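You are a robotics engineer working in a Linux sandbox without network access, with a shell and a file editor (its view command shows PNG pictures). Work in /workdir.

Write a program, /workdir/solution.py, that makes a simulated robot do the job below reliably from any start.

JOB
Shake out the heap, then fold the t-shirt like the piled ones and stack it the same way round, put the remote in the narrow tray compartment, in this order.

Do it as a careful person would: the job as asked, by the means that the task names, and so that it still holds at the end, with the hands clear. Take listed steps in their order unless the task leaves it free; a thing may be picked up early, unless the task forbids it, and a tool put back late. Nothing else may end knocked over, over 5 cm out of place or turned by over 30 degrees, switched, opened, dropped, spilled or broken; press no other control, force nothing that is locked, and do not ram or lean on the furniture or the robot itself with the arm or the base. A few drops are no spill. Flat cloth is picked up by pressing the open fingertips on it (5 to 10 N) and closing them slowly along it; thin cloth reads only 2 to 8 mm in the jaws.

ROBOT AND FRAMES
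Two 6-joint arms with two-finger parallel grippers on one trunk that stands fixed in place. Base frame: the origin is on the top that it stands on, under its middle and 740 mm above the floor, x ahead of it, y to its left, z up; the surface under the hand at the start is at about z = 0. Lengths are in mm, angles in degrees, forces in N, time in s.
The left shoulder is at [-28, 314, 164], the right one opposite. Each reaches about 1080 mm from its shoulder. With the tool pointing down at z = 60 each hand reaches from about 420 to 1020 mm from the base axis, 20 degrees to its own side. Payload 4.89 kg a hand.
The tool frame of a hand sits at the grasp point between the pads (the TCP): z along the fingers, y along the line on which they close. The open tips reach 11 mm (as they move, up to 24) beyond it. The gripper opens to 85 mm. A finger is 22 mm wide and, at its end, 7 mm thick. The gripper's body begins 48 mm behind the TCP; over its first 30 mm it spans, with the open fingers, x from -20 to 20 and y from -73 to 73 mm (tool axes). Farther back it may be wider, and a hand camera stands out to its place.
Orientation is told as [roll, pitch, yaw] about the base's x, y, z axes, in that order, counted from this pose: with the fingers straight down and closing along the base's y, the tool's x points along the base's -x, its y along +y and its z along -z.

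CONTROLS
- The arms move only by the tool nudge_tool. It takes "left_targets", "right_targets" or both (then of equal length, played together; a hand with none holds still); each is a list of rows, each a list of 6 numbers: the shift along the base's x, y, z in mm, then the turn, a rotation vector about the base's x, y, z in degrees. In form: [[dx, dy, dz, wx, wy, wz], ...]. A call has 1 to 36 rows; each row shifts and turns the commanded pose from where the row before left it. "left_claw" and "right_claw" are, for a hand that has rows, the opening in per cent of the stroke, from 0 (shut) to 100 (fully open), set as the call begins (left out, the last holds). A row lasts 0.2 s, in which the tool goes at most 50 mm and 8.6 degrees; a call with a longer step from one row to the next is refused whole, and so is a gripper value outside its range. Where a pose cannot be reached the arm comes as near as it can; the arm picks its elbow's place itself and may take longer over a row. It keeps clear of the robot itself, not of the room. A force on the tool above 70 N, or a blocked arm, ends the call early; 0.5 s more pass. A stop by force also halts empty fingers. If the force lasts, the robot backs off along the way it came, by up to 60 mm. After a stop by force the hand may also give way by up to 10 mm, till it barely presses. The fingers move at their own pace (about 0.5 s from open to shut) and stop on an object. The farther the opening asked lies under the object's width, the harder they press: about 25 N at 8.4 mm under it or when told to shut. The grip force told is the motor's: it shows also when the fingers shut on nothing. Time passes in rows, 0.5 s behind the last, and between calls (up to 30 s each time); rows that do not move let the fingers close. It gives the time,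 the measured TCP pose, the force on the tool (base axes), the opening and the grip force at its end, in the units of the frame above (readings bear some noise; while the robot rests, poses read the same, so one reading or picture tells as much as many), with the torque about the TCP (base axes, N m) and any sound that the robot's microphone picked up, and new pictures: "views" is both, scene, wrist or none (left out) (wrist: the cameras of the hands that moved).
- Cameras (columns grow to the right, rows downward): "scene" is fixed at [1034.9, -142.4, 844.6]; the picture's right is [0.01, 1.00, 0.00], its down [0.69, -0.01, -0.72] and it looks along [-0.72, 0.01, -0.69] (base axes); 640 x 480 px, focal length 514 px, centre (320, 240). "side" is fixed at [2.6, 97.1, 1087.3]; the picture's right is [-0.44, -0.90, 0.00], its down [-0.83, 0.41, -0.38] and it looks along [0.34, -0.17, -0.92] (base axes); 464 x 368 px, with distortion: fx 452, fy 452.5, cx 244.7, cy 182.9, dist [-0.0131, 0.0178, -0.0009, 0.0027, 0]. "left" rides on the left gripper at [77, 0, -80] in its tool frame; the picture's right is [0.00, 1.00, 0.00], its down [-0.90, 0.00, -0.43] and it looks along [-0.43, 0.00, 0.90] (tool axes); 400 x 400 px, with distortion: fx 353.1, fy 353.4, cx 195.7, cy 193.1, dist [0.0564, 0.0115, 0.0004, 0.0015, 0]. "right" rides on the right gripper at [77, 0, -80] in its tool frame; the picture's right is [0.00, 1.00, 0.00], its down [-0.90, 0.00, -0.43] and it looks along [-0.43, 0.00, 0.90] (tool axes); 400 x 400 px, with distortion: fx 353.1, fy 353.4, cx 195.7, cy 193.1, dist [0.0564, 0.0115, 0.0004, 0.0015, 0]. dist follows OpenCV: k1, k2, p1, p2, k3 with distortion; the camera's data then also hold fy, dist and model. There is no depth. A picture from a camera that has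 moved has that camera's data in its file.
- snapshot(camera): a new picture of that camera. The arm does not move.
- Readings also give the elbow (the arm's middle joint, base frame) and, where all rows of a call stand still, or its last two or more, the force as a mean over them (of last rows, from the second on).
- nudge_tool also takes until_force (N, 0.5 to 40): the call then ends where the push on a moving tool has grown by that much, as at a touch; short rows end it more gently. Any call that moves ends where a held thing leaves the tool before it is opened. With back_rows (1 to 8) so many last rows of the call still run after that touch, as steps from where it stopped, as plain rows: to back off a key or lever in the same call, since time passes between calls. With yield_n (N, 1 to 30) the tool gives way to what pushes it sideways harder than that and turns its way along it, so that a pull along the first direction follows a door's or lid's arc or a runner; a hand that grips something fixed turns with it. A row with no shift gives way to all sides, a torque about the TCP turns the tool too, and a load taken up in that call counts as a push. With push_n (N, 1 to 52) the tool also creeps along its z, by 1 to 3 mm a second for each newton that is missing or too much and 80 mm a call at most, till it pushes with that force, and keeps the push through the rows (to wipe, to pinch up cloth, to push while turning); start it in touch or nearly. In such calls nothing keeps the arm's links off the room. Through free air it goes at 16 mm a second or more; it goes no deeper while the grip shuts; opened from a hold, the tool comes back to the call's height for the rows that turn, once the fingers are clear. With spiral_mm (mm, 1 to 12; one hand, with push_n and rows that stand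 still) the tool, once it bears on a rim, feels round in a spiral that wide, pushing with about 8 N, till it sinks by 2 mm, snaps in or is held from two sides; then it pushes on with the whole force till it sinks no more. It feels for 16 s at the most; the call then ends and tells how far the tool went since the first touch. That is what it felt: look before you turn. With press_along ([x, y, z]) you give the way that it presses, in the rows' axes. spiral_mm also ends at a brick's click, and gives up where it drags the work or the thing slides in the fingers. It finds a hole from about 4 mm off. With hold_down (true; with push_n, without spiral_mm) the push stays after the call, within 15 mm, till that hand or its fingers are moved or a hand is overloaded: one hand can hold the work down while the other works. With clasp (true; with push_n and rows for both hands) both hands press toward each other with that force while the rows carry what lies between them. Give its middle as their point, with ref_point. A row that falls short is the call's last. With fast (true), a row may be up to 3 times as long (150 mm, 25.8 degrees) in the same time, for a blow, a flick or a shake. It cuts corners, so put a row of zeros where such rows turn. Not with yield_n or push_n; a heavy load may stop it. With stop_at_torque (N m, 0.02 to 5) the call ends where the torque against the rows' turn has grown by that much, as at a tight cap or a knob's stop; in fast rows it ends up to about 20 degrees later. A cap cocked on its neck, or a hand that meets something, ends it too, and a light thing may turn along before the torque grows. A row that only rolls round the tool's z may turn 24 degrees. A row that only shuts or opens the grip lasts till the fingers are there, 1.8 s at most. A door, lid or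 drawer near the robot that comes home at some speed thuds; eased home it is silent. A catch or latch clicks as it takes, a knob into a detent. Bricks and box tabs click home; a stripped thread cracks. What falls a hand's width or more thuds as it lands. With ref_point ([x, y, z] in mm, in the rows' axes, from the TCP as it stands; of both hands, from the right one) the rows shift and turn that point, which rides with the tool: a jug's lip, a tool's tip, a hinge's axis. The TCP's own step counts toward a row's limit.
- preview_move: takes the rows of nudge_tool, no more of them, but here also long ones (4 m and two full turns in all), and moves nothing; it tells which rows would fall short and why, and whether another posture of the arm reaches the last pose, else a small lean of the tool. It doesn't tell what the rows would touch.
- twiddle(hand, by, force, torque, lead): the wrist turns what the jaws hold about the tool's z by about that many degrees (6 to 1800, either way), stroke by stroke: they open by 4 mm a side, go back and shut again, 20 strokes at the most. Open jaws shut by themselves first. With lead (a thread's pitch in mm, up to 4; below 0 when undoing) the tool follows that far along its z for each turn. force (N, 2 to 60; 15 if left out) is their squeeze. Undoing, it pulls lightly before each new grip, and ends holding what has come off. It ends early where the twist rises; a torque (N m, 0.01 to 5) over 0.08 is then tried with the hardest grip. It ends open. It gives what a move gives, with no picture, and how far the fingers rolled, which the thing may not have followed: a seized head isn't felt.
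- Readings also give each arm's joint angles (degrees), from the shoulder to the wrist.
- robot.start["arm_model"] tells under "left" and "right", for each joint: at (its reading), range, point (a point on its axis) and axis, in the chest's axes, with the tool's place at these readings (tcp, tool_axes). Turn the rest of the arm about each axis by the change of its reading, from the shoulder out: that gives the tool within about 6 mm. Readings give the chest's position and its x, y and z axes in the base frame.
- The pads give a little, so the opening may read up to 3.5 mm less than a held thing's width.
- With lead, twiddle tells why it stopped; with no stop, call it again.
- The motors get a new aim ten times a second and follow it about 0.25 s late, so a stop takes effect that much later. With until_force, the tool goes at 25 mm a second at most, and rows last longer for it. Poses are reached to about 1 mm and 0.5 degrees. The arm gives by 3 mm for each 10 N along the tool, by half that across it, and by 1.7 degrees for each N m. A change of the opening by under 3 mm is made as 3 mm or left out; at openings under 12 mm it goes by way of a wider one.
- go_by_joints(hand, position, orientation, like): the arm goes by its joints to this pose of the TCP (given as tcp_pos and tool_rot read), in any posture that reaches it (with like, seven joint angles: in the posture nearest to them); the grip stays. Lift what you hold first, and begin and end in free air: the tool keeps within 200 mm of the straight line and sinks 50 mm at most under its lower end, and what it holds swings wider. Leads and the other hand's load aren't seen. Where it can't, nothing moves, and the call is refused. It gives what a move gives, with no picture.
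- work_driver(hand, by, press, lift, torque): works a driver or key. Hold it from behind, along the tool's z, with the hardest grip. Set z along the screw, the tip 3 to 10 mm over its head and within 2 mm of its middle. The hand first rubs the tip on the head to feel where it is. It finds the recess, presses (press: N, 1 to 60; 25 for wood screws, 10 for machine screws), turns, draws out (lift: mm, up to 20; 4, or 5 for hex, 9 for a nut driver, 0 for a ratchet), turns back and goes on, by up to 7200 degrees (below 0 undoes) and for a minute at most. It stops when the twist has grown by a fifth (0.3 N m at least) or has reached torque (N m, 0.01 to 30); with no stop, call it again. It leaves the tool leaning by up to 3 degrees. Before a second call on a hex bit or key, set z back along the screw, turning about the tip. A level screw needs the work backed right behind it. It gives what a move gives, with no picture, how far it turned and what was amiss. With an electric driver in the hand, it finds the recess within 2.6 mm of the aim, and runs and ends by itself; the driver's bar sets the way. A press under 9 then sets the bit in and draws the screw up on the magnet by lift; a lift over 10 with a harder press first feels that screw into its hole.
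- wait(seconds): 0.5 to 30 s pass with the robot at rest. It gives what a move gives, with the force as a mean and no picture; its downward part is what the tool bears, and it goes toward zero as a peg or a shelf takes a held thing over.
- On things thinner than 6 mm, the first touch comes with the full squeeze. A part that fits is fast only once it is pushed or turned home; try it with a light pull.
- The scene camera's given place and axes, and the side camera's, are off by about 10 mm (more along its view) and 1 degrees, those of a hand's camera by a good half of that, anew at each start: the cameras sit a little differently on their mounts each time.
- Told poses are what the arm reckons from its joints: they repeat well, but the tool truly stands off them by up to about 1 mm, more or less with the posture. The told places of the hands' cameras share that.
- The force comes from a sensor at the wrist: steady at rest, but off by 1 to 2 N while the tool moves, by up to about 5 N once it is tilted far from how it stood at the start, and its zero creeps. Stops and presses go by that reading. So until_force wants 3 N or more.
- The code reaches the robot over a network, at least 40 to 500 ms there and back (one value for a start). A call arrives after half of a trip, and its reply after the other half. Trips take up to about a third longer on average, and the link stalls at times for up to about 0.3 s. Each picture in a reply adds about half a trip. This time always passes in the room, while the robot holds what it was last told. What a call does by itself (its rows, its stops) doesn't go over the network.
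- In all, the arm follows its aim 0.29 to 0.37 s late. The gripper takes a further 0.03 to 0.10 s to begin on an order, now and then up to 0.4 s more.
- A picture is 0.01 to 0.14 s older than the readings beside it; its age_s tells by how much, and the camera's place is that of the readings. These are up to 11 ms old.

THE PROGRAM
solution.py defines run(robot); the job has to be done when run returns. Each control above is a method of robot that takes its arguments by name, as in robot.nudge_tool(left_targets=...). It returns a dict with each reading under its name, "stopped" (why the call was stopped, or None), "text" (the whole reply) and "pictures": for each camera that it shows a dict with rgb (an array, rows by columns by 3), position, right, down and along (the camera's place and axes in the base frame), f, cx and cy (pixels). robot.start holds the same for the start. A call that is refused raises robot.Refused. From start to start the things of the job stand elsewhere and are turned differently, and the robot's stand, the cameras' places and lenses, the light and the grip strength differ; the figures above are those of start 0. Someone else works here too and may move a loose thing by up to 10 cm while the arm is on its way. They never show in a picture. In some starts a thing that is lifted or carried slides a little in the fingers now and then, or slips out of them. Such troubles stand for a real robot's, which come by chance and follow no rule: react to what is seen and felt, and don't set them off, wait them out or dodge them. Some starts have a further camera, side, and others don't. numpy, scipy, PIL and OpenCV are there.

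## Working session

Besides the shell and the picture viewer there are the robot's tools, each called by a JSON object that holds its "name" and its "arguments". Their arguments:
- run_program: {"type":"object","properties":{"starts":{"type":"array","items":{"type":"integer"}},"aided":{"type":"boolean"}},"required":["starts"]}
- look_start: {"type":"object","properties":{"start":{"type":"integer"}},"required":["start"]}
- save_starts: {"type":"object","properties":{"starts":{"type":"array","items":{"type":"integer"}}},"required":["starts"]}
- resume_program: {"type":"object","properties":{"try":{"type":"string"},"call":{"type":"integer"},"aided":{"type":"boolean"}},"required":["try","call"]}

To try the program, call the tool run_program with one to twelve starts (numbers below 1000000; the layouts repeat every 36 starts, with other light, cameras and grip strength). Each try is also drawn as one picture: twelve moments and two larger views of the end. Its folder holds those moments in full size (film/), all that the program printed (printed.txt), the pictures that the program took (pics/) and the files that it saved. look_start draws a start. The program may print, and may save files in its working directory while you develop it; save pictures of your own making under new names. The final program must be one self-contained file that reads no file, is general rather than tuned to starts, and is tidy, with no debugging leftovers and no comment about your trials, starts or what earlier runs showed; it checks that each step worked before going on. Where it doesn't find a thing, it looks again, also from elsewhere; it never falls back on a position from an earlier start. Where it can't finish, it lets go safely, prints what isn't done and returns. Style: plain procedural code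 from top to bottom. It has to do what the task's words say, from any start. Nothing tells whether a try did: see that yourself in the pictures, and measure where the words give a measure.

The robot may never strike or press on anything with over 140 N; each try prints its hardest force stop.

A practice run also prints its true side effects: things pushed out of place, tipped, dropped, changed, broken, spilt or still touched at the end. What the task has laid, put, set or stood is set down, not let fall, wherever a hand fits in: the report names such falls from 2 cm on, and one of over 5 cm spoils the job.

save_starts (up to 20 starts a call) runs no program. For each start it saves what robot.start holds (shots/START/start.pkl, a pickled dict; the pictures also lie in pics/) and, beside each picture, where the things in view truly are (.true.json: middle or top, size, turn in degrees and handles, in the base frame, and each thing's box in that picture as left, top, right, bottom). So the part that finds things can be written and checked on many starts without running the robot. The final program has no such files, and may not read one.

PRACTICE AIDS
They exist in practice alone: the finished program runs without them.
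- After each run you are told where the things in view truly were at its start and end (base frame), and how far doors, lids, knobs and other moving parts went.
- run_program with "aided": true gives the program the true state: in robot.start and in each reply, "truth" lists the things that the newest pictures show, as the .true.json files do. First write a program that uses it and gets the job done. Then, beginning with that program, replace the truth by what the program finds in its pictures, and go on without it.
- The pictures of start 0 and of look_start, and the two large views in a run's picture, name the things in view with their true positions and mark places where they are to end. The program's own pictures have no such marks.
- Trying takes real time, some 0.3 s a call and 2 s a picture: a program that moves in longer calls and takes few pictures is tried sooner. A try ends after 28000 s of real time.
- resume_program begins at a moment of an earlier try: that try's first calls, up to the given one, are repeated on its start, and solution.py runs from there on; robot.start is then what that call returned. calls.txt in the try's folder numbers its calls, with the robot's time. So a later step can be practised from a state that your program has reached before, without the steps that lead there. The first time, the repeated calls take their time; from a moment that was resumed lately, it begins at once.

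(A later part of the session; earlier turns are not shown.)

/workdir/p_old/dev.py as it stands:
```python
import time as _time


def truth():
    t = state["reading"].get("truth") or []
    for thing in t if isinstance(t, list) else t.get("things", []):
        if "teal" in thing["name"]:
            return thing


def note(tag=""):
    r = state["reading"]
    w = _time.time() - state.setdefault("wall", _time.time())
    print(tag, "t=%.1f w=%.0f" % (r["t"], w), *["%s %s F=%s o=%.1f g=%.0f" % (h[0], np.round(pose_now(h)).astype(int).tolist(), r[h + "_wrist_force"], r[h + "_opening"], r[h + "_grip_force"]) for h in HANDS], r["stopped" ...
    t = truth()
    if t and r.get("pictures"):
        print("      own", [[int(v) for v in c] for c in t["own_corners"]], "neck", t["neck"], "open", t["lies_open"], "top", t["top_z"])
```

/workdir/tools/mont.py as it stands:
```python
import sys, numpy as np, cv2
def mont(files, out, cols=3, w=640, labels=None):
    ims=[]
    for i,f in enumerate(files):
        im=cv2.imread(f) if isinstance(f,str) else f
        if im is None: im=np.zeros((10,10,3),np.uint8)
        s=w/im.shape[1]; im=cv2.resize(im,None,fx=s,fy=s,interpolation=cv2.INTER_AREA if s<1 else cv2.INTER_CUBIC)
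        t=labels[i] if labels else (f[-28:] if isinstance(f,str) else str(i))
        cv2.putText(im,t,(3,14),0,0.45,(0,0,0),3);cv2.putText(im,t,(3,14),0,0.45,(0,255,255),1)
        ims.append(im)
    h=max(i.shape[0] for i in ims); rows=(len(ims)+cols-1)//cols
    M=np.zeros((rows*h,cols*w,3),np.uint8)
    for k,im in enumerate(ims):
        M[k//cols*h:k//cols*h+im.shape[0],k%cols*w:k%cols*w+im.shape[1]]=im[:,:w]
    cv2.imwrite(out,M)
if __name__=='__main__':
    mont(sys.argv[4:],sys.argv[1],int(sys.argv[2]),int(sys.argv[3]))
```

```bash
cd /workdir && sed -n 940,1346p solution.py
```

```text
    state.update({"last hold": None, "failed pinches": []})
    return True


def lift_and_trail(shirt):
    """Takes the shirt up by its outermost tip, shakes it and trails it out."""
    cells = pinchable(shirt)
    middle = shirt["cells"].mean(0)
    rated = []
    for angle in range(0, 360, 30):
        spot = corner_spot(cells, cells @ heading(angle))
        for turn in (0, -40, 40, 90):
            spots = {"right": (spot, bearing(spot - middle) + turn, 20.0)}
            poses, cost = pinch_poses(spots)
            worth = np.linalg.norm(spot - middle) - 0.3 * spot[1] - 50 * failures_at(spots)
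            rated.append((2 * cost + abs(turn) / 6 - worth, spots, poses))
    for _, spots, poses in sorted(rated, key=lambda each: each[0])[:12]:
        if can_pinch(poses):
            break
    if take_hold(spots):
        here = pose_now("right")
        shake_and_trail([pose_at((here[:2] + middle) / 2, 220, here[3])])


def hang_line(kind, width):
    """The y at which the middle between the hands hangs, clear of the tray."""
    return min(lay_line() + LAY_END[kind][1], free_strip()[1] - width / 2 - 40)


def lifting(kind, origins=None):
    """The paths that take the shirt up from a two-handed hold until it hangs square to the table."""
    middle, angle, width, _ = hold_now(origins)
    aloft = np.array([450, hang_line(kind, width)])
    return carrying([(0.8 * middle + 0.2 * aloft, 180, angle + (90 - angle) * 0.1),
                     (0.3 * middle + 0.7 * aloft, 430, angle + (90 - angle) * 0.55), (aloft, 450, 90)],
                    width - 12, origins=origins)


def choose_hold(shirt):
    """The two-handed hold that promises most and suits the arms, or None."""
    rated = []
    for left, right, kind, more in possible_holds(shirt):
        angle = 90 + wrapped(bearing(left - right) - 90)
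        if abs(angle - 90) < 125 and np.linalg.norm(left - right) > 230:
            spots = {"left": (left, angle, angle - 90), "right": (right, angle, angle - 90)}
            poses, cost = pinch_poses(spots)
            rated.append((cost + 20 * more + 35 * failures_at(spots) + ((angle - 90) / 70) ** 2, spots, kind, poses))
    for cost, spots, kind, poses in sorted(rated, key=lambda each: each[0])[:5]:
        if cost < 130 and room_for(lifting(kind, poses)).min() > 18 and can_pinch(poses):
            return spots, kind
    return None


def shake_and_lay(spots, kind):
    """Takes the shirt up in both hands, shakes it, and draws it flat over the table's front edge."""
    if not take_hold(spots):
        return
    follow(lifting(kind))
    check_hold(HANDS)
    pull_taut(50 if kind == "hem" else min(150, 548 - hold_now()[2]))
    shake(HANDS)
    end, y = LAY_END[kind][0], hang_line(kind, hold_now()[2])
    carry([((x, y), z, 90) for x, z in ((600, 405), (560, 305), (end + 200, 146), (end + 55, 22), (end, 7))])
    release(HANDS, 30.0, (-10, 0))
    state["last hold"] = kind


def shake_out():
    """Works the shirt open until it lies flat and face down. Gives the last look at it and its frame."""
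    kinds = []
    while True:
        shirt = look_at_shirt()
        if free_strip()[0] > lay_line() - SPAN / 2 - 12:
            park_remote()
            shirt = look_at_shirt()
        frame = ready_to_fold(shirt, max(0, kinds.count("hem") - 1)) if state["last hold"] == "hem" else None
        if frame is not None:
            return shirt, frame
        state["holds"] += 1
        if state["holds"] > MOST_HOLDS:
            raise Setback("the shirt would not lie flat")
        hold = choose_hold(shirt)
        stuck = len(kinds) > 8 and "tip" not in kinds[-9:]
        if hold is None or stuck or kinds[-3:] + [hold[1]] == ["corners"] * 4:
            kinds.append("tip")
            lift_and_trail(shirt)
        else:
            kinds.append(hold[1])
            shake_and_lay(*hold)


# ---------------------------------------------------------------- folding and stacking
# A fold comes out nearer to the hands' goal than a mirror line would: the allowances make up for that.
# The strip is folded a little narrower at the hem, so that the hem half hides under the collar half.

SLEEVE_ALLOWANCE, END_ALLOWANCE = ((170.0, 230.0), (9.0, 19.0)), 12.0
COLLAR_FROM_PRINT, WORST_FLAW = (-135.0, 4.0), 1.3


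def swing_over(ends):
    """Takes each hand on a flat arc to its end pose."""
    ways = {}
    for hand, end in ends.items():
        here = pose_now(hand)
        height = max(40, 0.4 * np.linalg.norm((end - here)[:2]))
        ways[hand] = [pose_at(here[:2] + (end - here)[:2] * (1 - np.cos(angle)) / 2,
                              here[2] + (end - here)[2] * angle / np.pi + height * np.sin(angle), here[3])
                      for angle in np.radians([45, 80, 115, 150])] + [end]
    move(ways, step=36)
    check_hold(ends)


def fold_side(shirt, frame, side, crease):
    """Folds one side of the shirt, with its sleeve, over onto its back. The crease is that far from its axis."""
    for attempt in range(3):
        if attempt:
            shirt = look_at_shirt()
            frame = collar_frame(find_collar(shirt, frame), frame[2])
        cells = pinchable(shirt)
        spots = hem_spot(cells, frame, side), sleeve_spot(cells, frame, side)
        choices = [{"left": (spots[k], frame[2] + 90), "right": (spots[1 - k], frame[2] + 90)} for k in (0, 1)]
        if pinch(min(choices, key=lambda each: pinch_poses(each)[1])):
            break
    else:
        raise Setback("the side of the shirt could not be pinched")
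    ends = {}
    for hand in HANDS:
        here = pose_now(hand)
        u, v = local(here[:2], frame)
        mirror = crease + (u > LENGTH / 2) * np.interp(abs(v), *SLEEVE_ALLOWANCE)
        ends[hand] = pose_at(placed((u, 2 * side * mirror - v), frame), 11, here[3])
    swing_over(ends)
    release(HANDS, 22.0, -side * 30 * heading(frame[2] + 90))


def fold_sides(shirt, frame):
    """Folds the flat shirt into a strip as wide as the pile. Gives a look at the strip and its frame."""
    half = state["pile size"][1] / 2
    fold_side(shirt, frame, 1, half)
    shirt = look_at_shirt()
    frame = along_creases(shirt, frame, (1,))
    first = edge_line(shirt, frame, 1)[1]
    if abs(first - half) > 26:
        raise Setback("the first side did not fold where it should")
    fold_side(shirt, frame, -1, half + 0.3 * (half - first))
    shirt = look_at_shirt(10.0)
    frame = along_creases(shirt, frame, (1, -1))
    left, right = (edge_line(shirt, frame, side, 200, 375).mean() for side in (1, -1))
    if abs(left + right - 2 * half) > 30 or abs(left - right) > 36:
        raise Setback("the second side did not fold where it should")
    return shirt, frame


def end_spots(shirt, frame, inset):
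    """Two places to pinch at the end opposite the collar, so far inside that end."""
    u, v = local(shirt["cells"], frame).T
    across = v[u < u.min() + 70]
    spots = {}
    for hand in HANDS:
        aside = (across.max() + across.min()) / 2 + SIDE[hand] * max(55, np.ptp(across) / 2 - 24)
        spots[hand] = placed((np.min(u, where=np.abs(v - aside) < 8, initial=u.min() + 70) + inset, aside), frame)
    return spots


def pinch_end(shirt, frame, inset, width):
    """Pinches the folded shirt with both hands at the end opposite its collar."""
    for attempt in range(3):
        spots = end_spots(look_at_shirt(10.0) if attempt else shirt, frame, inset)
        if pinch({hand: (spots[hand], frame[2], frame[2] - SIDE[hand] * 90) for hand in HANDS}, width):
            return
    raise Setback("the end of the shirt could not be pinched")


def fold_across(shirt, frame):
    """Folds the hem end of the strip over toward the collar."""
    pinch_end(shirt, frame, 13, PINCH_OPENING)
    mirror = LENGTH - state["pile size"][0] - END_ALLOWANCE
    ends = {}
    for hand in HANDS:
        here = pose_now(hand)
        u, v = local(here[:2], frame)
        lean = placed((45, SIDE[hand] * 18), frame) - frame[:2]
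        ends[hand] = pose_at(placed((2 * mirror - u, v), frame), 28, here[3], lean)
    swing_over(ends)
    rest(HANDS, dict.fromkeys(HANDS, 22.0))
    move({hand: [shifted(pose_now(hand), 30 * heading(frame[2]), 2)] for hand in HANDS})
    release(HANDS, 22.0, 25 * heading(frame[2]))


def folded_frame(shirt, frame):
    """The frame and the length of the folded shirt, if that has about the size of those on the pile."""
    for _ in range(2):
        left, right = (edge_line(shirt, frame, side, 215, 375) for side in (1, -1))
        turn = np.degrees(np.arctan(np.diff(left - right)[0] / 320))
        frame = collar_frame(find_collar(shirt, frame), frame[2] + turn)
    size = np.ptp(local(shirt["outline"], frame), axis=0)
    if np.abs(size - state["pile size"]).max() > 26:
        raise Setback("the folded shirt has not the size of those on the pile")
    return frame, size[0]


def laying_on_pile(pile, length):
    """The paths that lay the hanging shirt on the pile. The hands lean back, so that the fold comes down flat."""
    _, _, width, yaws = hold_now()
    begin, end = 12 - length / 2, length / 2 - 22
    ways = {}
    for hand, aside in (("left", 10), ("right", -25)):
        leans = [FREE, FREE] + [placed((lean, aside), pile) - pile[:2] for lean in (39, 52)]
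        stations = (begin, length + 37), (begin + 97, length - 60), (end - 32, 100), (end, 62)
        ways[hand] = [pose_at(placed((u, SIDE[hand] * width / 2), pile), z, yaws[hand] + pile[2] + 90, lean)
                      for (u, z), lean in zip(stations, leans)]
    return plan(ways, 34)


def stack(frame):
    """Lifts the folded shirt by its fold and lays it on the pile, collar first, so that it turns face up."""
    find_pile()
    pile = np.r_[placed((-3, -2), state["pile"]), state["pile"][2] + 1]
    shirt = look_at_shirt(12.0)
    frame, length = folded_frame(shirt, frame)
    pinch_end(shirt, frame, 14, 46.0)
    middle, angle, width, _ = hold_now()
    ahead = heading(frame[2])
    state["near pile"] = True
    carry([(middle + 50 * ahead, 126, angle), (middle + 130 * ahead, 226, angle),
           (middle + 130 * ahead + (0, 30), 310, angle), (placed((20, -120), pile), 320, pile[2] + 90),
           (placed((12 - length / 2, 0), pile), 315, pile[2] + 90)], width + 4)
    follow(laying_on_pile(pile, length))
    rest(HANDS, dict.fromkeys(HANDS, 24.0))
    move({hand: [shifted(pose_now(hand), 36 * heading(pile[2]), 8)] for hand in HANDS}, step=20)
    release(HANDS, 24.0, 10 * heading(pile[2]))


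def print_frame(printed):
    """Where the print lies and how it is turned, told by laying the pile's own print over it."""
    model, seen = state["print"] - state["print"].mean(0), cKDTree(printed)
    frames = [np.r_[printed.mean(0), turn] for turn in range(-15, 16)]
    return min(frames, key=lambda frame: (seen.query(placed(model, frame))[0] ** 2).mean())


def stack_flaw():
    """The worst flaw of the shirt on the pile, as a part of what is allowed. Flaws are: reaching beyond
    the pile, an edge that bulges, a print or a collar off the middle, hidden print, and wrinkles."""
    (cells, printed, wrinkles), _ = search(pile_views(), stack_in, "pile")
    if not len(printed):
        return np.inf
    u, v = cells.T
    edges = [[np.max(across, where=np.abs(along - mark) < 4, initial=0) for mark in np.linspace(-half, half, 20)]
             for across, along, half in ((v, u, 80), (-v, u, 80), (u, v, 60))]
    return max((np.abs(cells) - state["pile size"] / 2).max() / 20,
               (np.max(edges, axis=1) - np.percentile(edges, 25, axis=1)).max() / 14,
               np.abs((printed.mean(0) - (10, -3)) / (18, 16)).max(),
               abs(placed(COLLAR_FROM_PRINT, print_frame(printed))[1]) / 22,
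               (1 - len(printed) / len(state["print"])) / 0.22,
               wrinkles / 3.2)


def take_off_pile():
    """Takes a shirt that lies badly on the pile back to the table."""
    for spot in ((-50, 0), (50, 0), (0, -55), (0, 55)):
        (cells, printed, _), _ = search(pile_views(), stack_in, "pile")
        same_print = len(printed) and np.abs(printed.mean(0) - state["print"].mean(0)).max() < 8
        if same_print and (np.abs(cells) - state["pile size"] / 2).max() < 8:
            break
        travel({"left": PARKED["left"]})
        if pinch({"right": (placed(spot, state["pile"]), state["pile"][2] + 90, 20.0)}, 50.0, PILE_TOP):
            here = pose_now("right")
            shake_and_trail([pose_at(here, 300, here[3]), pose_at((400, 100), 520, here[3])])
            break
    state["near pile"] = False


def do_shirt():
    """Shakes out, folds and stacks the shirt, and begins anew where it comes to lie badly on the pile.
    The longer that has taken, the less is asked."""
    while True:
        if state["near pile"]:
            take_off_pile()
        shirt, frame = shake_out()
        state["last hold"] = None
        shirt, frame = fold_sides(shirt, frame)
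        fold_across(shirt, frame)
        stack(frame)
        state["flaw"] = stack_flaw()
        allowed = np.interp(state["holds"], (0, MOST_HOLDS), (0.88, WORST_FLAW))
        if state["flaw"] < allowed or state["holds"] > MOST_HOLDS - 8:
            return


# ---------------------------------------------------------------- the remote

def view_of(xy, height=VIEW_HEIGHT):
    return "left" if xy[1] > 0 else "right", xy, height


def find_remote():
    """Looks for the remote, then closer at it. Gives its frame."""
    known = [view_of(np.minimum(state["remote"][:2] + (30, 0), 460))] if "remote" in state else []
    cells, _ = search(known + VIEWS["right"] + VIEWS["left"], remote_in, "remote")
    picture = take_picture(*view_of(cells.mean(0) + (10, 0), 390))
    closer = None if picture is None else remote_in(picture)
    state["remote"] = box_around(cells if closer is None else closer)[0]
    return state["remote"]


def holds_remote():
    return state["shut"]["right"] and abs(opening("right") - REMOTE_SIZE[1]) < 7


def set_remote_down():
    here = pose_now("right")
    press_down({"right": pose_at(here, 3, here[3], here[4:])}, 4.0)
    rest(["right"], {"right": REMOTE_SIZE[1] + 7})
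    move({"right": [shifted(pose_now("right"), z=130)]})


def move_remote(remote, goal):
    """Grips the remote by its sides, carries it low to the frame goal, and sets it down."""
    yaw = goal[2] + wrapped(remote[2] - goal[2], 180)
    on_tray = beyond_box(box_corners(remote, REMOTE_SIZE), state["tray"], TRAY_SIZE).min() < 0
    grip = pose_at(remote, 14 if on_tray else 10, yaw, (0, 0))
    travel({"right": shifted(grip, z=45), "left": PARKED["left"]}, {"right": 62.0})
    press_down({"right": grip}, 6.0)
    rest(["right"], {"right": 0.0}, rows=2)
    if not holds_remote():
        release(["right"], 62.0)
        return
    before = placed((-min(215, np.linalg.norm((goal - remote)[:2]) / 2), 0), goal)
    heights = [46 if beyond_box(xy, state["tray"], TRAY_SIZE) < 85 else 22 for xy in (remote[:2], before, goal[:2])]
    way = [pose_at(remote, heights[0], yaw, (0, 0)), pose_at(before, max(heights[:2]), goal[2], (0, 0))]
    move({"right": way + [pose_at(xy, max(heights), goal[2], (0, 0)) for xy in (before, goal)]}, step=36)
    if not holds_remote():
        raise Setback("the remote slipped out of the hand")
    set_remote_down()
    state["remote"] = goal


def park_remote():
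    """Makes room for the shirt."""
    move_remote(find_remote(), np.array([430.0, -570.0, 90.0]))
    find_remote()


def put_remote_away():
    for _ in range(6):
        find_tray()
        remote, compartment = find_remote(), state["compartment"]
        if beyond_box(box_corners(remote, REMOTE_SIZE), compartment, COMPARTMENT_SIZE).max() < 3:
            return
        goal = compartment[:2] + 1.5 * unit(compartment[:2] - state["tray"][:2])
        move_remote(remote, np.r_[goal, (compartment[2] + 90) % 180])
    raise Setback("the remote would not go into its compartment")


# ---------------------------------------------------------------- the job

def let_go():
    """Lays down whatever the hands hold and takes them clear."""
    try:
        holding = [hand for hand in HANDS if holds(hand)]
        if holds_remote():
            set_remote_down()
        elif any(pose_now(hand)[2] > 70 for hand in holding):
            poses = {hand: pose_now(hand) for hand in holding}
            if len(holding) == 1:
                other = HANDS[holding[0] == "left"]
                travel({other: PARKED[other]})
            shift = (340, -170) - np.mean([pose[:2] for pose in poses.values()], axis=0)
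            move({hand: [pose_at(pose[:2] + shift, z, pose[3]) for z in (max(pose[2], 300), 30)]
                  for hand, pose in poses.items()})
    except (Setback, state["robot"].Refused) as setback:
        print("Could not lay the load down first:", setback)
    rest(HANDS, {hand: max(30.0, opening(hand) + 7) for hand in HANDS})
    play({hand: np.array([shifted(pose_now(hand), z=rise * (pose_now(hand)[2] < 200)) for rise in (30, 60)])
          for hand in HANDS})


def prepare():
    for hand in HANDS:
        calibrate(hand)
    find_remote()
    find_pile()


def run(robot):
    state.update({"robot": robot, "reading": robot.start, "shut": dict.fromkeys(HANDS, False), "holds": 0,
                  "last hold": None, "failed pinches": [], "near pile": False, "flaw": 0.0,
                  "mount": {hand: np.zeros(6) for hand in HANDS}})
    steps = [(prepare, "finding the things"), (do_shirt, "folding and stacking the shirt"),
             (put_remote_away, "putting the remote in the tray")]
    setbacks = 0
    while steps and setbacks < 20 and state["holds"] <= MOST_HOLDS:
        try:
            steps[0][0]()
            steps.pop(0)
        except (Setback, robot.Refused) as setback:
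            print("Setback in %s: %s" % (steps[0][1], setback))
            setbacks += 1
            let_go()
    try:
        travel(PARKED)
    except (Setback, robot.Refused) as setback:
        print("The hands stay where they are:", setback)
    undone = [name for _, name in steps]
    if not undone and state["flaw"] > WORST_FLAW:
        undone.append("laying the shirt neatly on the pile")
    print("Not done: " + ", ".join(undone) if undone else "Done.")
```

```bash
cd /workdir && ls -lt viz | head -20; ls tools p; ls runs | tail -30; ls runs/027_start106; cat mk.sh
```

```text
total 27436
-rw-r--r-- 1 agent agent 2666076 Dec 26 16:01 a.png
-rw-r--r-- 1 agent agent 2079928 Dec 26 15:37 c.png
-rw-r--r-- 1 agent agent 2693905 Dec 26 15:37 b.png
-rw-r--r-- 1 agent agent 2168195 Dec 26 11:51 d.png
-rw-r--r-- 1 agent agent 3161663 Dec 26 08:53 o.png
-rw-r--r-- 1 agent agent 5069177 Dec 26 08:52 s0.png
-rw-r--r-- 1 agent agent 3515583 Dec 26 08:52 m2.png
-rw-r--r-- 1 agent agent 3397264 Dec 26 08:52 m1.png
-rw-r--r-- 1 agent agent 3326200 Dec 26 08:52 m0.png
p:
10_head.py
20_arms.py
30_hands.py
40_eyes.py
50_shapes.py
60_shirt.py
70_remote.py
80_run.py
dev.py
e10.py
e11.py
e12.py
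e13.py
e14.py
e15.py
e16.py
e8.py
e9.py

tools:
collar.py
collars.py
crease.py
creases.py
decide.py
dry.py
exp.py
flaw.py
flaws.py
folds.py
geo.py
hemtest.py
hist.py
last.sh
looks.py
mock.py
mock2.py
mont.py
ov.py
policy.py
printfit.py
reach.py
seq.py
sh.py
stackm.py
stacks.py
stk.py
sub.py
tops.py
trays.py
verify.py
wrinkle.py
ws.py
ws2.py
zoom.py
025_start75
025_start77
025_start79
025_start82
025_start96
025_start99
026_start78
026_start80
026_start81
026_start83
026_start84
026_start86
026_start87
026_start89
026_start90
026_start91
026_start92
026_start93
027_start100
027_start101
027_start102
027_start106
027_start107
027_start76
027_start85
027_start88
027_start94
027_start95
027_start97
027_start98
calls.txt
film
film.png
pics
printed.txt
solution.py
#!/bin/bash
cd /workdir/p
if [ $# = 0 ]; then set -- [1-8]0_*.py dev.py; fi
if [ "$1" = final ]; then set -- [1-8]0_*.py; fi
cat "$@" > ../solution.py
```

```bash
cd /workdir && ls -lt /tmp/*.txt /tmp/*.png /tmp/t* 2>/dev/null | head -30; cat tools/flaws.py; cat tools/looks.py; cat p/dev.py; for s in 94 95 98 100 101 102 106 107 76 85 88 97; do echo "== $s"; cat runs/027_start$s/printed.txt; tail -1 runs/027_start$s/calls.txt | cut -c1-100; done
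```

```text
-rw-r--r-- 1 agent agent 2246339 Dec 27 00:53 /tmp/s2.png
-rw-r--r-- 1 agent agent 2225286 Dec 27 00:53 /tmp/s.png
-rw-r--r-- 1 agent agent 2081519 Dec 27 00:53 /tmp/v.png
-rw-r--r-- 1 agent agent     629 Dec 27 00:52 /tmp/t027.txt
-rw-r--r-- 1 agent agent     629 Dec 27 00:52 /tmp/t027.txt
-rw-r--r-- 1 agent agent  799681 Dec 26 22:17 /tmp/l.png
-rw-r--r-- 1 agent agent 1994380 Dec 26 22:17 /tmp/st.png
-rw-r--r-- 1 agent agent 3309419 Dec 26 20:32 /tmp/w.png
-rw-r--r-- 1 agent agent 2503329 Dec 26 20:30 /tmp/c.png
-rw-r--r-- 1 agent agent 1135953 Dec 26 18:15 /tmp/a.png
-rw-r--r-- 1 agent agent 2767459 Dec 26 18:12 /tmp/g.png
-rw-r--r-- 1 agent agent 2794729 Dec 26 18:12 /tmp/f.png
-rw-r--r-- 1 agent agent     838 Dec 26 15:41 /tmp/t.py
-rw-r--r-- 1 agent agent    9081 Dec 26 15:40 /tmp/hist.txt
import sys,pickle,numpy as np; sys.path.insert(0,'/workdir/tools')
from looks import S
for f in sys.argv[1:]:
    d=pickle.load(open(f,'rb')); S['state'].update(d['state']); S['take_picture']=lambda *a:d['picture']
    if 'print' not in d['state']: continue
    cells,pr,wr=S['stack_in'](d['picture']); fr=S['print_frame'](pr); u,v=cells.T
    edges=[[np.max(a,where=np.abs(b-m)<4,initial=0) for m in np.linspace(-h,h,20)] for a,b,h in ((v,u,80),(-v,u,80),(u,v,60))]
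    print(f[5:].replace('_start','s').replace('/stack0',' ').replace('.pkl','').ljust(10),'flaw %.2f'%S['stack_flaw'](),'over %d'%(np.abs(cells)-d['state']['pile size']/2).max(),'bulge',np.round(np.max(edges,1)-np.percentile(edges,25,axis=1)),'print',np.round(fr),'neck v %d'%S['placed']((-135,0),fr)[1],'ripple %.2f'%wr)
# looks.py out w run_dirs... : one row of rectified looks per run
import sys, pickle, glob, numpy as np, cv2
sys.path.insert(0,'/workdir/tools')
from mont import mont
src=''.join(open(f).read() for f in sorted(glob.glob('/workdir/p/[1-8]0_*.py')))
S={}; exec(src,S)
def rect(d,z=4,x0=60,x1=620,y0=-520,y1=160,s=1.0):
    S['state'].update(d['state'])
    g=np.stack(np.meshgrid(np.arange(x0,x1,s),np.arange(y0,y1,s),indexing='ij'),-1)
    im=np.nan_to_num(S['colours_at'](d['picture'],g,z))
    im=(255*(np.clip(im,0,255)/255)**0.75).astype(np.uint8)[...,::-1].copy()
    P=lambda p:(int((p[1]-y0)/s),int((p[0]-x0)/s))
    for t in d['truth'][:1]:
        if 'own_corners' in t:
            for i,c in enumerate(t['own_corners']): cv2.circle(im,P(c),7,[(0,0,255),(0,160,255),(255,0,255),(255,0,0)][i],-1)
            cv2.circle(im,P(t['neck']),7,(0,255,255),-1)
    return im
if __name__=='__main__':
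    out,w,cols=sys.argv[1],int(sys.argv[2]),int(sys.argv[3])
    ims=[];lab=[]
    for r in sys.argv[4:]:
        fs=sorted(glob.glob(r+'/look*.pkl')) if not r.endswith('.pkl') else [r]
        for f in fs:
            ims.append(rect(pickle.load(open(f,'rb'))));lab.append(f.split('runs/')[-1].replace('_start','s').replace('/look',' L').replace('.pkl',''))
        if not r.endswith('.pkl'):
            while len(ims)%cols: ims.append(np.zeros_like(ims[0]));lab.append('')
    mont(ims,out,cols,w,lab)


# ==== development logging
import sys as _sys, time as _time, pickle as _pickle, traceback as _tb
_wall = _time.time()
_n = [0]
_print = print
_log = open("log.txt", "w")


def print(*a, **k):
    _print(*a, file=_log, flush=True, **k)
    if str(a[0]).startswith(("Setback", "Done", "Not done", "Could", "The hands", "RESULT")):
        _print(*a, **k)


def _truth(name="teal"):
    t = state["reading"].get("truth") or []
    return [x for x in (t if isinstance(t, list) else t.get("things", [])) if name in x["name"]]


def _r(a):
    return np.round(np.asarray(a, float), 0).astype(int).tolist()


def _note(tag):
    r = state["reading"]
    print("  %-14s c=%d t=%.0f w=%.0f" % (tag, _n[0], r["t"], _time.time() - _wall), *["%s %s F=%s o=%.1f g=%.0f" % (h[0], _r(pose_now(h)), _r(r[h + "_wrist_force"]), r[h + "_opening"], r[h + "_grip_force"]) for h in HANDS], (r.get("stopped") or "")[:40], sep=" | ")


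def _wrap(name, after=None, before=None):
    inner = globals()[name]

    def outer(*a, **k):
        if before:
            before(*a, **k)
        out = inner(*a, **k)
        if after:
            after(out, *a, **k)
        return out
    globals()[name] = outer


def _after_look(shirt, *a):
    k = state["looks"] = state.get("looks", 0) + 1
    t = _truth()
    _note("LOOK %d" % k)
    if t:
        print("      own", _r(t[0]["own_corners"]), "neck", _r(t[0]["neck"]), "open", t[0]["lies_open"], "top", t[0]["top_z"])
    print("      area %d print %d" % (len(shirt["cells"]) * 4, shirt["print"]))
    _pickle.dump({"picture": state["last picture"], "truth": t, "call": _n[0], "t": state["reading"]["t"], "state": {k: v for k, v in state.items() if k not in ("robot", "reading", "last picture")}}, open("look%02d.pkl" % k, "wb"))


def _after_tray(out):
    k = state["trays"] = state.get("trays", 0) + 1
    print("   TRAY c=%d pile" % _n[0], np.round(out[0], 1), np.round(out[1]), "tray", np.round(state["tray"], 1), "comp", np.round(state["compartment"], 1))
    print("      true", [(x["name"][:6], x.get("centre", x.get("top")), x.get("yaw")) for n in ("folded", "tray") for x in _truth(n)], [(x["centre"], x["corners"], x["neck"]) for x in _truth() if x["centre"][1] > 120])
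    _pickle.dump({"picture": state["last picture"], "truth": _truth(""), "state": {k: v for k, v in state.items() if k not in ("robot", "reading", "last picture")}}, open("tray%02d.pkl" % k, "wb"))


def _count(robot):
    class Counted:
        Refused = robot.Refused
        start = robot.start

        def nudge_tool(self, **k):
            _n[0] += 1
            r = robot.nudge_tool(**k)
            key = "".join(c for c in r["stopped"] or "" if not c.isdigit()).split(":", 1)[-1]
            new = key not in state.setdefault("stops", {""})
            state["stops"].add(key)
            if new or r["stopped"] and "until_force" not in k or "out of reach" in r["text"]:
                print("   !! c=%d" % _n[0], r["stopped"], [l for l in r["text"].split("\n") if "out of reach" in l], [(_r(r[h + "_tcp_pos"]), _r(r[h + "_wrist_force"])) for h in HANDS], [f.name for f in _tb.extract_stack()[-7:-1] if f.name != "outer"])
            return r

        def preview_move(self, **k):
            _n[0] += 1
            r = robot.preview_move(**k)
            if "fall short" in r["text"]:
                print("      preview:", r["text"][:130].replace("\n", " "))
            return r

        def snapshot(self, **k):
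            _n[0] += 1
            return robot.snapshot(**k)
    return Counted()


_wrap("take_picture", lambda p, *a, **k: state.__setitem__("last picture", p))
_wrap("look_at_shirt", _after_look)
_wrap("find_tray", _after_tray)
_wrap("find_remote", lambda out: print("   REMOTE", np.round(out, 1), [(x["centre"], x["yaw"]) for x in _truth("remote")]))
_wrap("least_squares", lambda fit, f, *a, **k: print("      calib n=%d max %.1f" % (len(k["args"][0]), np.abs(fit.fun).max()), np.round(fit.fun[:-6] * 0.7, 1)) if f is landmark_misfits else None)
_wrap("calibrate", lambda out, hand: (print("   MOUNT", hand, np.round(state["mount"][hand], 2)), _note("calibrated")))
_wrap("pinch", lambda ok, spots, *a: _note("pinch %s" % ok))
_wrap("pull_taut", lambda out, most: _note("taut %.0f" % hold_now()[2]), lambda most: _note("slack %.0f" % hold_now()[2]))
_wrap("release", None, lambda *a, **k: _note("release"))
_wrap("find_hem", lambda out, s: state.__setitem__("hem", (np.round(out[0]), round(float(out[1]), 2))))
_neck = lambda f: [_r(local(np.array(t["neck"][:2]), f)) for t in _truth()[:1]]
_wrap("along_seams", lambda f, s, *a: print("      SEAMS", np.round(f, 1), "misfit %.1f" % np.percentile(cKDTree(s["outline"]).query(placed(EDGES, f))[0], 88), "hem", [_r(local(hem_spot(pinchable(s), f, q), f)) for q in (1, -1)], "sleeves", [_r(sleeve_reach(s, f, q)) for q in (1, -1)], "neck", _neck(f)))
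_wrap("along_creases", lambda f, s, _, sides: print("      CREASES", np.round(f, 1), [_r(edge_line(s, f, q)) for q in sides], "end", _r(local(s["outline"], f)[:, 0].min()), "neck", _neck(f)))
_wrap("folded_frame", lambda o, s, *a: [print("      BUNDLE", np.round(f, 1), "size", _r(np.ptp(local(s["outline"], f), axis=0)), [_r(edge_line(s, f, q, 215, 375)) for q in (1, -1)], "neck", _neck(f)) for f in o[:1]])


def _after_flaw(out):
    k = state["stacks"] = state.get("stacks", 0) + 1
    cells, printed, wr = stack_in(state["last picture"])
    print("RESULT flaw %.2f c=%d" % (out, _n[0]), "over", _r(np.r_[-cells.min(0), cells.max(0)] - np.tile(state["pile size"], 2) / 2), "print", len(printed), "of", len(state["print"]), "at", _r(printed.mean(0)) if len(printed) else None, "ripple %.2f" % wr, "turn", print_frame(printed)[2] if len(printed) else None, "holds", state["holds"],
          [("corners", _r(local(np.array(x["corners"])[:, :2], state["pile"])), "neck", _r(local(np.array(x["neck"][:2]), state["pile"])), x["top_z"]) for x in _truth()])
    _pickle.dump({"picture": state["last picture"], "truth": _truth(""), "state": {k: v for k, v in state.items() if k not in ("robot", "reading", "last picture")}}, open("stack%02d.pkl" % k, "wb"))


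_wrap("stack_flaw", _after_flaw)
_wrap("take_off_pile", None, lambda: _note("TAKE OFF"))
_wrap("choose_hold", lambda out, s: print("      hem", state["hem"], "HOLD", out and (out[1], _r(out[0]["left"][0]), _r(out[0]["right"][0]))))
_wrap("fold_side", None, lambda s, f, side, *a: print("   FOLD SIDE", side))
_wrap("set_remote_down", None, lambda: _note("remote down"))
_wrap("let_go", None, lambda: (_note("let go"), print("      " + " < ".join(f.name for f in _tb.extract_tb(_sys.exc_info()[2])[::-1] if f.name != "outer"))))
_run = run


def run(robot):
    _run(_count(robot))
    _note("end")
== 94
Done.
393 992.4 s nudge_tool
== 95
Done.
187 465.3 s nudge_tool
== 98
Done.
156 394.4 s nudge_tool
== 100
Done.
422 1009.2 s nudge_tool
== 101
Done.
173 389.2 s nudge_tool
== 102
Done.
170 381.9 s nudge_tool
== 106
Setback in putting the remote in the tray: a move fell short: stopped in row 6 (right hand): the held thing left the tool; the commanded pose is now the measured one
Setback in putting the remote in the tray: a move fell short: stopped in row 5 (right hand): the held thing left the tool; the commanded pose is now the measured one
Done.
180 469.2 s nudge_tool
== 107
Setback in putting the remote in the tray: a move fell short: stopped in row 16 (right hand): the held thing left the tool; the commanded pose is now the measured one
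Done.
634 1673.1 s nudge_tool
== 76
Done.
216 487.5 s nudge_tool
== 85
Done.
182 420.3 s nudge_tool
== 88
Done.
583 1483.8 s nudge_tool
== 97
Done.
198 473.8 s nudge_tool
```

```bash
cd /workdir && python tools/verify.py /tmp/v.png 027 /tmp/t027.txt
```

```text
  94 size(median edges) 227 x 177  extent 241 x 185 | edges vs pile [-6  4 -6 -6] | out of own edge [10  4  2  6] | true neck [-112   -5] | remote off [0 3] turn 0.0
  95 size(median edges) 221 x 183  extent 235 x 191 | edges vs pile [-22  14  -2  -4] | out of own edge [13  1  5  3] | true neck [-101  -10] | remote off [0 0] turn -1.0
  98 size(median edges) 221 x 190  extent 234 x 197 | edges vs pile [-12   4  -4   4] | out of own edge [12  1  2  5] | true neck [-107   -9] | remote off [ 1 -1] turn 0.0
 100 size(median edges) 236 x 188  extent 248 x 197 | edges vs pile [ 4  4 -2  1] | out of own edge [9 3 6 4] | true neck [-112    7] | remote off [ 2 -1] turn 0.0
 101 size(median edges) 227 x 175  extent 239 x 183 | edges vs pile [-8  6 -6 -8] | out of own edge [11  1  5  3] | true neck [-110   10] | remote off [ 1 -1] turn -1.0
 102 size(median edges) 234 x 193  extent 243 x 202 | edges vs pile [2 4 4 1] | out of own edge [6 3 3 6] | true neck [-118   -8] | remote off [ 3 -2] turn -1.0
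 106 size(median edges) 216 x 199  extent 235 x 208 | edges vs pile [-21   8   0  10] | out of own edge [16  3  6  2] | true neck [-100  -21] | remote off [ 1 -1] turn 0.0
 107 size(median edges) 222 x 184  extent 235 x 188 | edges vs pile [-16  10 -14  10] | out of own edge [10  3  2  2] | true neck [-107   10] | remote off [2 0] turn 0.0
  76 size(median edges) 218 x 199  extent 228 x 208 | edges vs pile [-15   4   4   6] | out of own edge [10  0  5  4] | true neck [-104   -2] | remote off [ 2 -1] turn 0.0
  85 size(median edges) 238 x 199  extent 253 x 204 | edges vs pile [-8 16  4  6] | out of own edge [13  2  4  1] | true neck [-111  -12] | remote off [3 0] turn 0.0
  88 size(median edges) 221 x 176  extent 233 x 184 | edges vs pile [-10   2 -12  -2] | out of own edge [4 8 5 3] | true neck [-105    6] | remote off [ 2 -1] turn 0.0
  97 size(median edges) 227 x 180  extent 237 x 187 | edges vs pile [-4  2 -8 -2] | out of own edge [8 2 3 4] | true neck [-115    9] | remote off [0 1] turn 0.0
```

View /tmp/v.png

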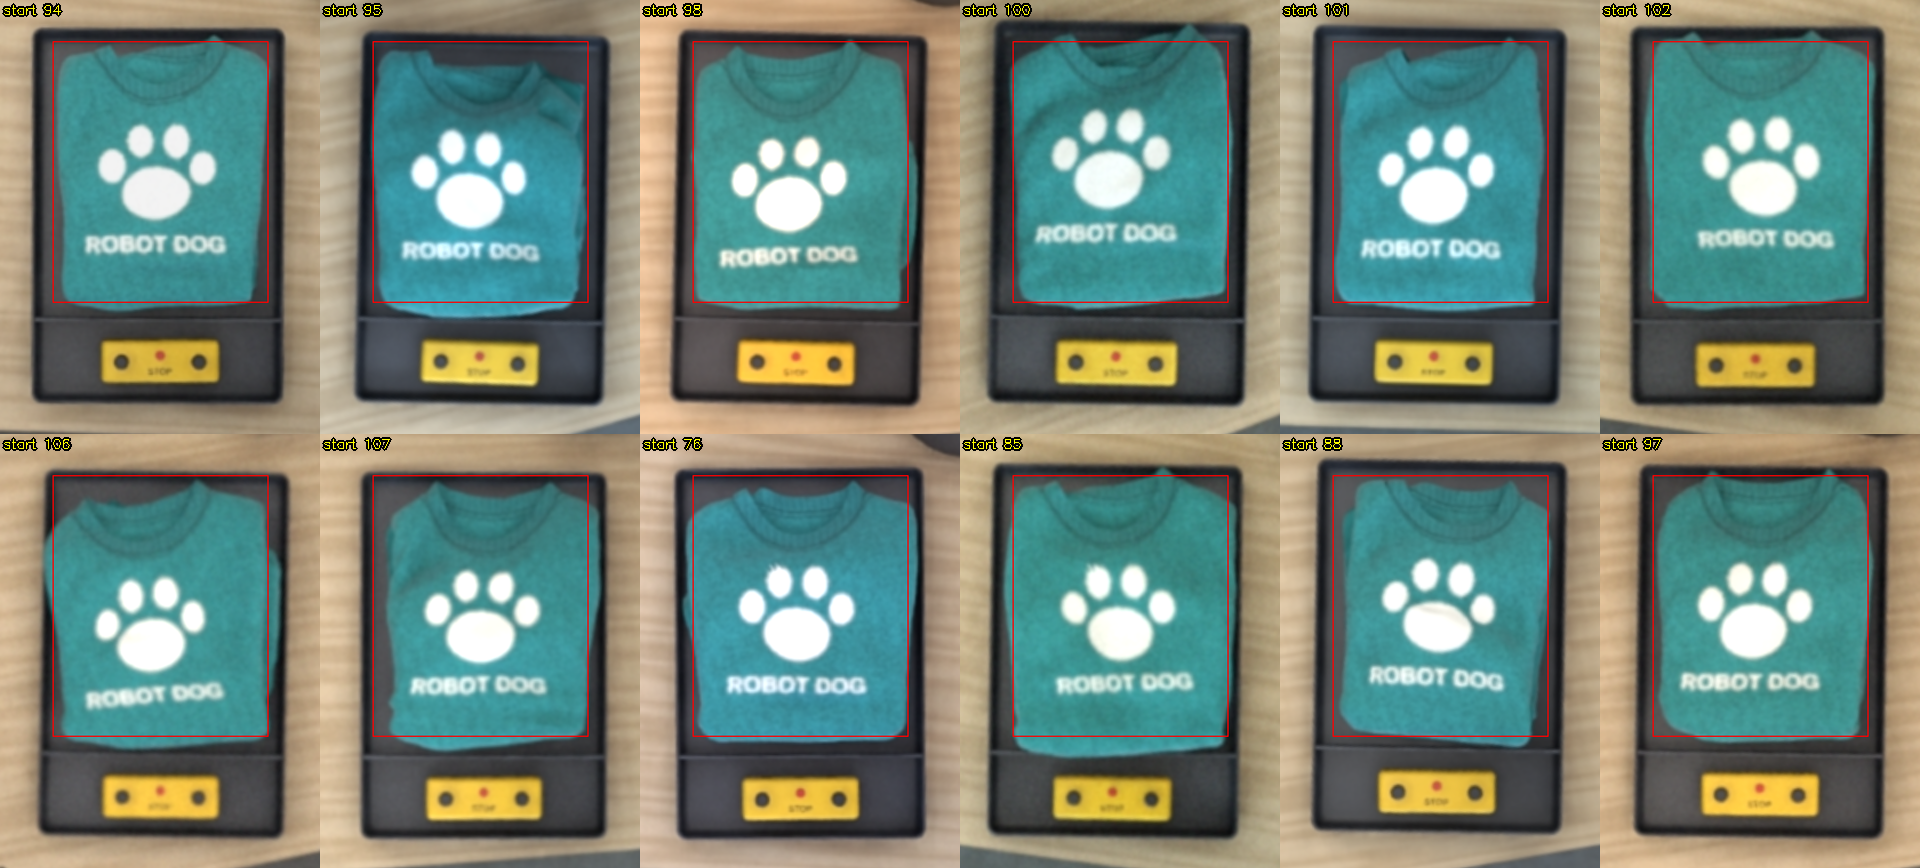

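```bash
cd /workdir && python tools/flaws.py runs/023_*/stack*.pkl runs/025_*/stack*.pkl runs/026_*/stack*.pkl 2>&1 | tail -70; cat tools/geo.py | head -40; cat tools/mont.py; ls runs/027_start88/pics | head -40; nproc
```

```text
023s37 1   flaw 1.33 over 25 bulge [ 7. 19.  2.] print [25. -6.  1.] neck v -8 ripple 1.72
023s37 2   flaw 0.84 over 16 bulge [10.  4.  5.] print [15.  3. -4.] neck v 12 ripple 1.95
023s40 1   flaw 0.98 over 13 bulge [5. 3. 3.] print [28. -9.  0.] neck v -9 ripple 1.94
023s43 1   flaw 1.44 over 28 bulge [15.  5.  1.] print [22.  0. -3.] neck v 7 ripple 1.29
023s43 2   flaw 0.63 over 11 bulge [3. 7. 2.] print [14. -2.  0.] neck v -1 ripple 2.01
023s46 1   flaw 1.20 over 17 bulge [11. 17.  1.] print [13. -3.  0.] neck v -2 ripple 1.66
023s46 2   flaw 1.19 over 23 bulge [15. 10.  7.] print [27. -6.  5.] neck v -17 ripple 2.22
023s49 1   flaw 0.83 over 13 bulge [12. 10.  6.] print [21. -7.  0.] neck v -6 ripple 1.89
023s52 1   flaw 0.91 over 16 bulge [9. 6. 2.] print [26. -5.  0.] neck v -5 ripple 2.54
023s60 1   flaw 0.98 over 18 bulge [ 5. 14.  6.] print [26. -7.  3.] neck v -14 ripple 2.15
023s61 1   flaw 2.30 over 21 bulge [ 4. 20.  3.] print [51.  0.  4.] neck v -8 ripple 3.44
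023s61 2   flaw 0.77 over 15 bulge [ 6. 10.  3.] print [11. -2.  0.] neck v -2 ripple 2.07
023s63 1   flaw 1.47 over 17 bulge [ 8. 21.  4.] print [35. -7.  5.] neck v -18 ripple 3.70
023s67 1   flaw 1.15 over 18 bulge [16.  6. 12.] print [31. -3. -7.] neck v 13 ripple 2.74
023s67 2   flaw 0.89 over 9 bulge [10.  3.  4.] print [22.  4. -5.] neck v 15 ripple 2.23
023s68 1   flaw 1.51 over 16 bulge [7. 4. 6.] print [37. -4. -2.] neck v 0 ripple 2.31
023s69 1   flaw 0.92 over 14 bulge [2. 2. 4.] print [ 11. -12.  -4.] neck v -2 ripple 2.95
025s103 1  flaw 0.74 over 14 bulge [2. 6. 3.] print [5. 2. 0.] neck v 1 ripple 1.57
025s104 1  flaw 0.67 over 8 bulge [9. 4. 2.] print [15. -7. -1.] neck v -4 ripple 1.73
025s105 1  flaw 0.71 over 14 bulge [10.  2.  2.] print [12.  1.  2.] neck v -3 ripple 2.07
025s72 1   flaw 0.80 over 15 bulge [9. 3. 4.] print [19. -0. -4.] neck v 9 ripple 2.30
025s73 1   flaw 0.99 over 19 bulge [7. 6. 5.] print [25. -5.  2.] neck v -9 ripple 3.18
025s74 1   flaw 0.99 over 14 bulge [14.  7.  2.] print [22. -7.  2.] neck v -11 ripple 2.26
025s75 1   flaw 0.82 over 16 bulge [ 7. 10.  6.] print [13. -1.  0.] neck v -1 ripple 2.09
025s77 1   flaw 0.93 over 15 bulge [9. 5. 3.] print [18. -5.  0.] neck v -5 ripple 2.98
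025s79 1   flaw 1.21 over 19 bulge [17.  4.  4.] print [11.  0. -3.] neck v 7 ripple 2.23
025s82 1   flaw 1.02 over 20 bulge [3. 5. 2.] print [28.  8. -1.] neck v 10 ripple 2.41
025s96 1   flaw 1.06 over 18 bulge [13.  4.  5.] print [15.  5. -6.] neck v 19 ripple 3.31
025s99 1   flaw 1.32 over 12 bulge [18.  6.  2.] print [14. -6. -6.] neck v 8 ripple 4.23
025s99 2   flaw 0.54 over 8 bulge [5. 3. 2.] print [ 15. -12.  -1.] neck v -9 ripple 1.59
026s78 1   flaw 0.65 over 12 bulge [3. 8. 4.] print [17. -3.  4.] neck v -12 ripple 1.92
026s80 1   flaw 0.90 over 18 bulge [8. 2. 0.] print [12. -4. -5.] neck v 7 ripple 1.72
026s81 1   flaw 0.61 over 8 bulge [4. 8. 4.] print [  8. -13.   2.] neck v -17 ripple 1.62
026s83 1   flaw 0.91 over 13 bulge [13.  3.  6.] print [-0.  1.  3.] neck v -5 ripple 1.20
026s84 1   flaw 0.85 over 7 bulge [5. 5. 4.] print [25. -4. -3.] neck v 3 ripple 2.59
026s86 1   flaw 1.27 over 16 bulge [ 6. 16.  2.] print [33. -1.  2.] neck v -5 ripple 2.33
026s86 2   flaw 0.88 over 17 bulge [9. 5. 3.] print [23. -1.  2.] neck v -5 ripple 2.29
026s87 1   flaw 0.94 over 13 bulge [12. 13.  3.] print [10. -8. -2.] neck v -2 ripple 1.82
026s89 1   flaw 0.69 over 13 bulge [7. 2. 6.] print [ 4. -6. -2.] neck v -1 ripple 1.84
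026s90 1   flaw 0.70 over 14 bulge [2. 7. 5.] print [ 2. -7. -2.] neck v -2 ripple 1.46
026s91 1   flaw 0.75 over 14 bulge [11.  4.  3.] print [ 22. -11.   2.] neck v -15 ripple 1.96
026s92 1   flaw 0.76 over 15 bulge [6. 7. 2.] print [16.  1.  2.] neck v -4 ripple 1.60
026s93 1   flaw 0.98 over 12 bulge [ 4. 10.  2.] print [ 18. -16.   4.] neck v -25 ripple 1.62
026s93 2   flaw 1.00 over 14 bulge [14.  2.  4.] print [10. -4. -2.] neck v 0 ripple 1.67
026s93 3   flaw 0.60 over 12 bulge [8. 4. 6.] print [20. -1. -4.] neck v 8 ripple 1.85
import numpy as np, cv2, json, pickle
def project(p, P):
    P=np.asarray(P,float); d=P-np.asarray(p['position'],float)
    x=d@np.asarray(p['right'],float); y=d@np.asarray(p['down'],float); z=d@np.asarray(p['along'],float)
    z=np.where(z<1,np.nan,z)
    x=x/z;y=y/z
    if p.get('dist') is not None:
        k1,k2,p1,p2,k3=p['dist']; r2=x*x+y*y; rad=1+k1*r2+k2*r2**2+k3*r2**3
        x,y=x*rad+2*p1*x*y+p2*(r2+2*x*x), y*rad+p1*(r2+2*y*y)+2*p2*x*y
    return np.stack([p['cx']+p['f']*x,p['cy']+p.get('fy',p['f'])*y],-1)
def ortho(p,x0=-300,x1=800,y0=-800,y1=600,z=0,s=1.5,grid=True):
    xs=np.arange(x0,x1,s);ys=np.arange(y0,y1,s)
    X,Y=np.meshgrid(xs,ys,indexing='ij')
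    uv=np.nan_to_num(project(p,np.stack([X,Y,X*0+z],-1)),nan=-9).astype(np.float32)
    im=cv2.remap(p['rgb'],uv[...,0],uv[...,1],cv2.INTER_LINEAR)[...,::-1].copy()
    if grid:
        for x in range(int(np.ceil(x0/100))*100,x1,100):
            r=int((x-x0)/s); im[r]=(im[r]*0.6+100*0.4); cv2.putText(im,str(x),(2,r-2),0,0.4,(0,255,255),1)
        for y in range(int(np.ceil(y0/100))*100,y1,100):
            c=int((y-y0)/s); im[:,c]=(im[:,c]*0.6+100*0.4); cv2.putText(im,str(y),(c+2,im.shape[0]-4),0,0.4,(0,255,255),1)
    return im
def load(png):
    p=json.load(open(png[:-4]+'.json')); p['rgb']=cv2.imread(png)[...,::-1].copy(); return p
import sys, numpy as np, cv2
def mont(files, out, cols=3, w=640, labels=None):
    ims=[]
    for i,f in enumerate(files):
        im=cv2.imread(f) if isinstance(f,str) else f
        if im is None: im=np.zeros((10,10,3),np.uint8)
        s=w/im.shape[1]; im=cv2.resize(im,None,fx=s,fy=s,interpolation=cv2.INTER_AREA if s<1 else cv2.INTER_CUBIC)
        t=labels[i] if labels else (f[-28:] if isinstance(f,str) else str(i))
        cv2.putText(im,t,(3,14),0,0.45,(0,0,0),3);cv2.putText(im,t,(3,14),0,0.45,(0,255,255),1)
        ims.append(im)
    h=max(i.shape[0] for i in ims); rows=(len(ims)+cols-1)//cols
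    M=np.zeros((rows*h,cols*w,3),np.uint8)
    for k,im in enumerate(ims):
        M[k//cols*h:k//cols*h+im.shape[0],k%cols*w:k%cols*w+im.shape[1]]=im[:,:w]
    cv2.imwrite(out,M)
if __name__=='__main__':
    mont(sys.argv[4:],sys.argv[1],int(sys.argv[2]),int(sys.argv[3]))
000_left.json
000_left.png
000_right.json
000_right.png
000_scene.json
000_scene.png
000_side.json
000_side.png
002_left.json
002_left.png
005_left.json
005_left.png
008_left.json
008_left.png
010_left.json
010_left.png
013_left.json
013_left.png
016_left.json
016_left.png
019_left.json
019_left.png
021_right.json
021_right.png
024_right.json
024_right.png
027_right.json
027_right.png
029_right.json
029_right.png
032_right.json
032_right.png
034_right.json
034_right.png
037_right.json
037_right.png
039_right.json
039_right.png
042_right.json
042_right.png
2
```

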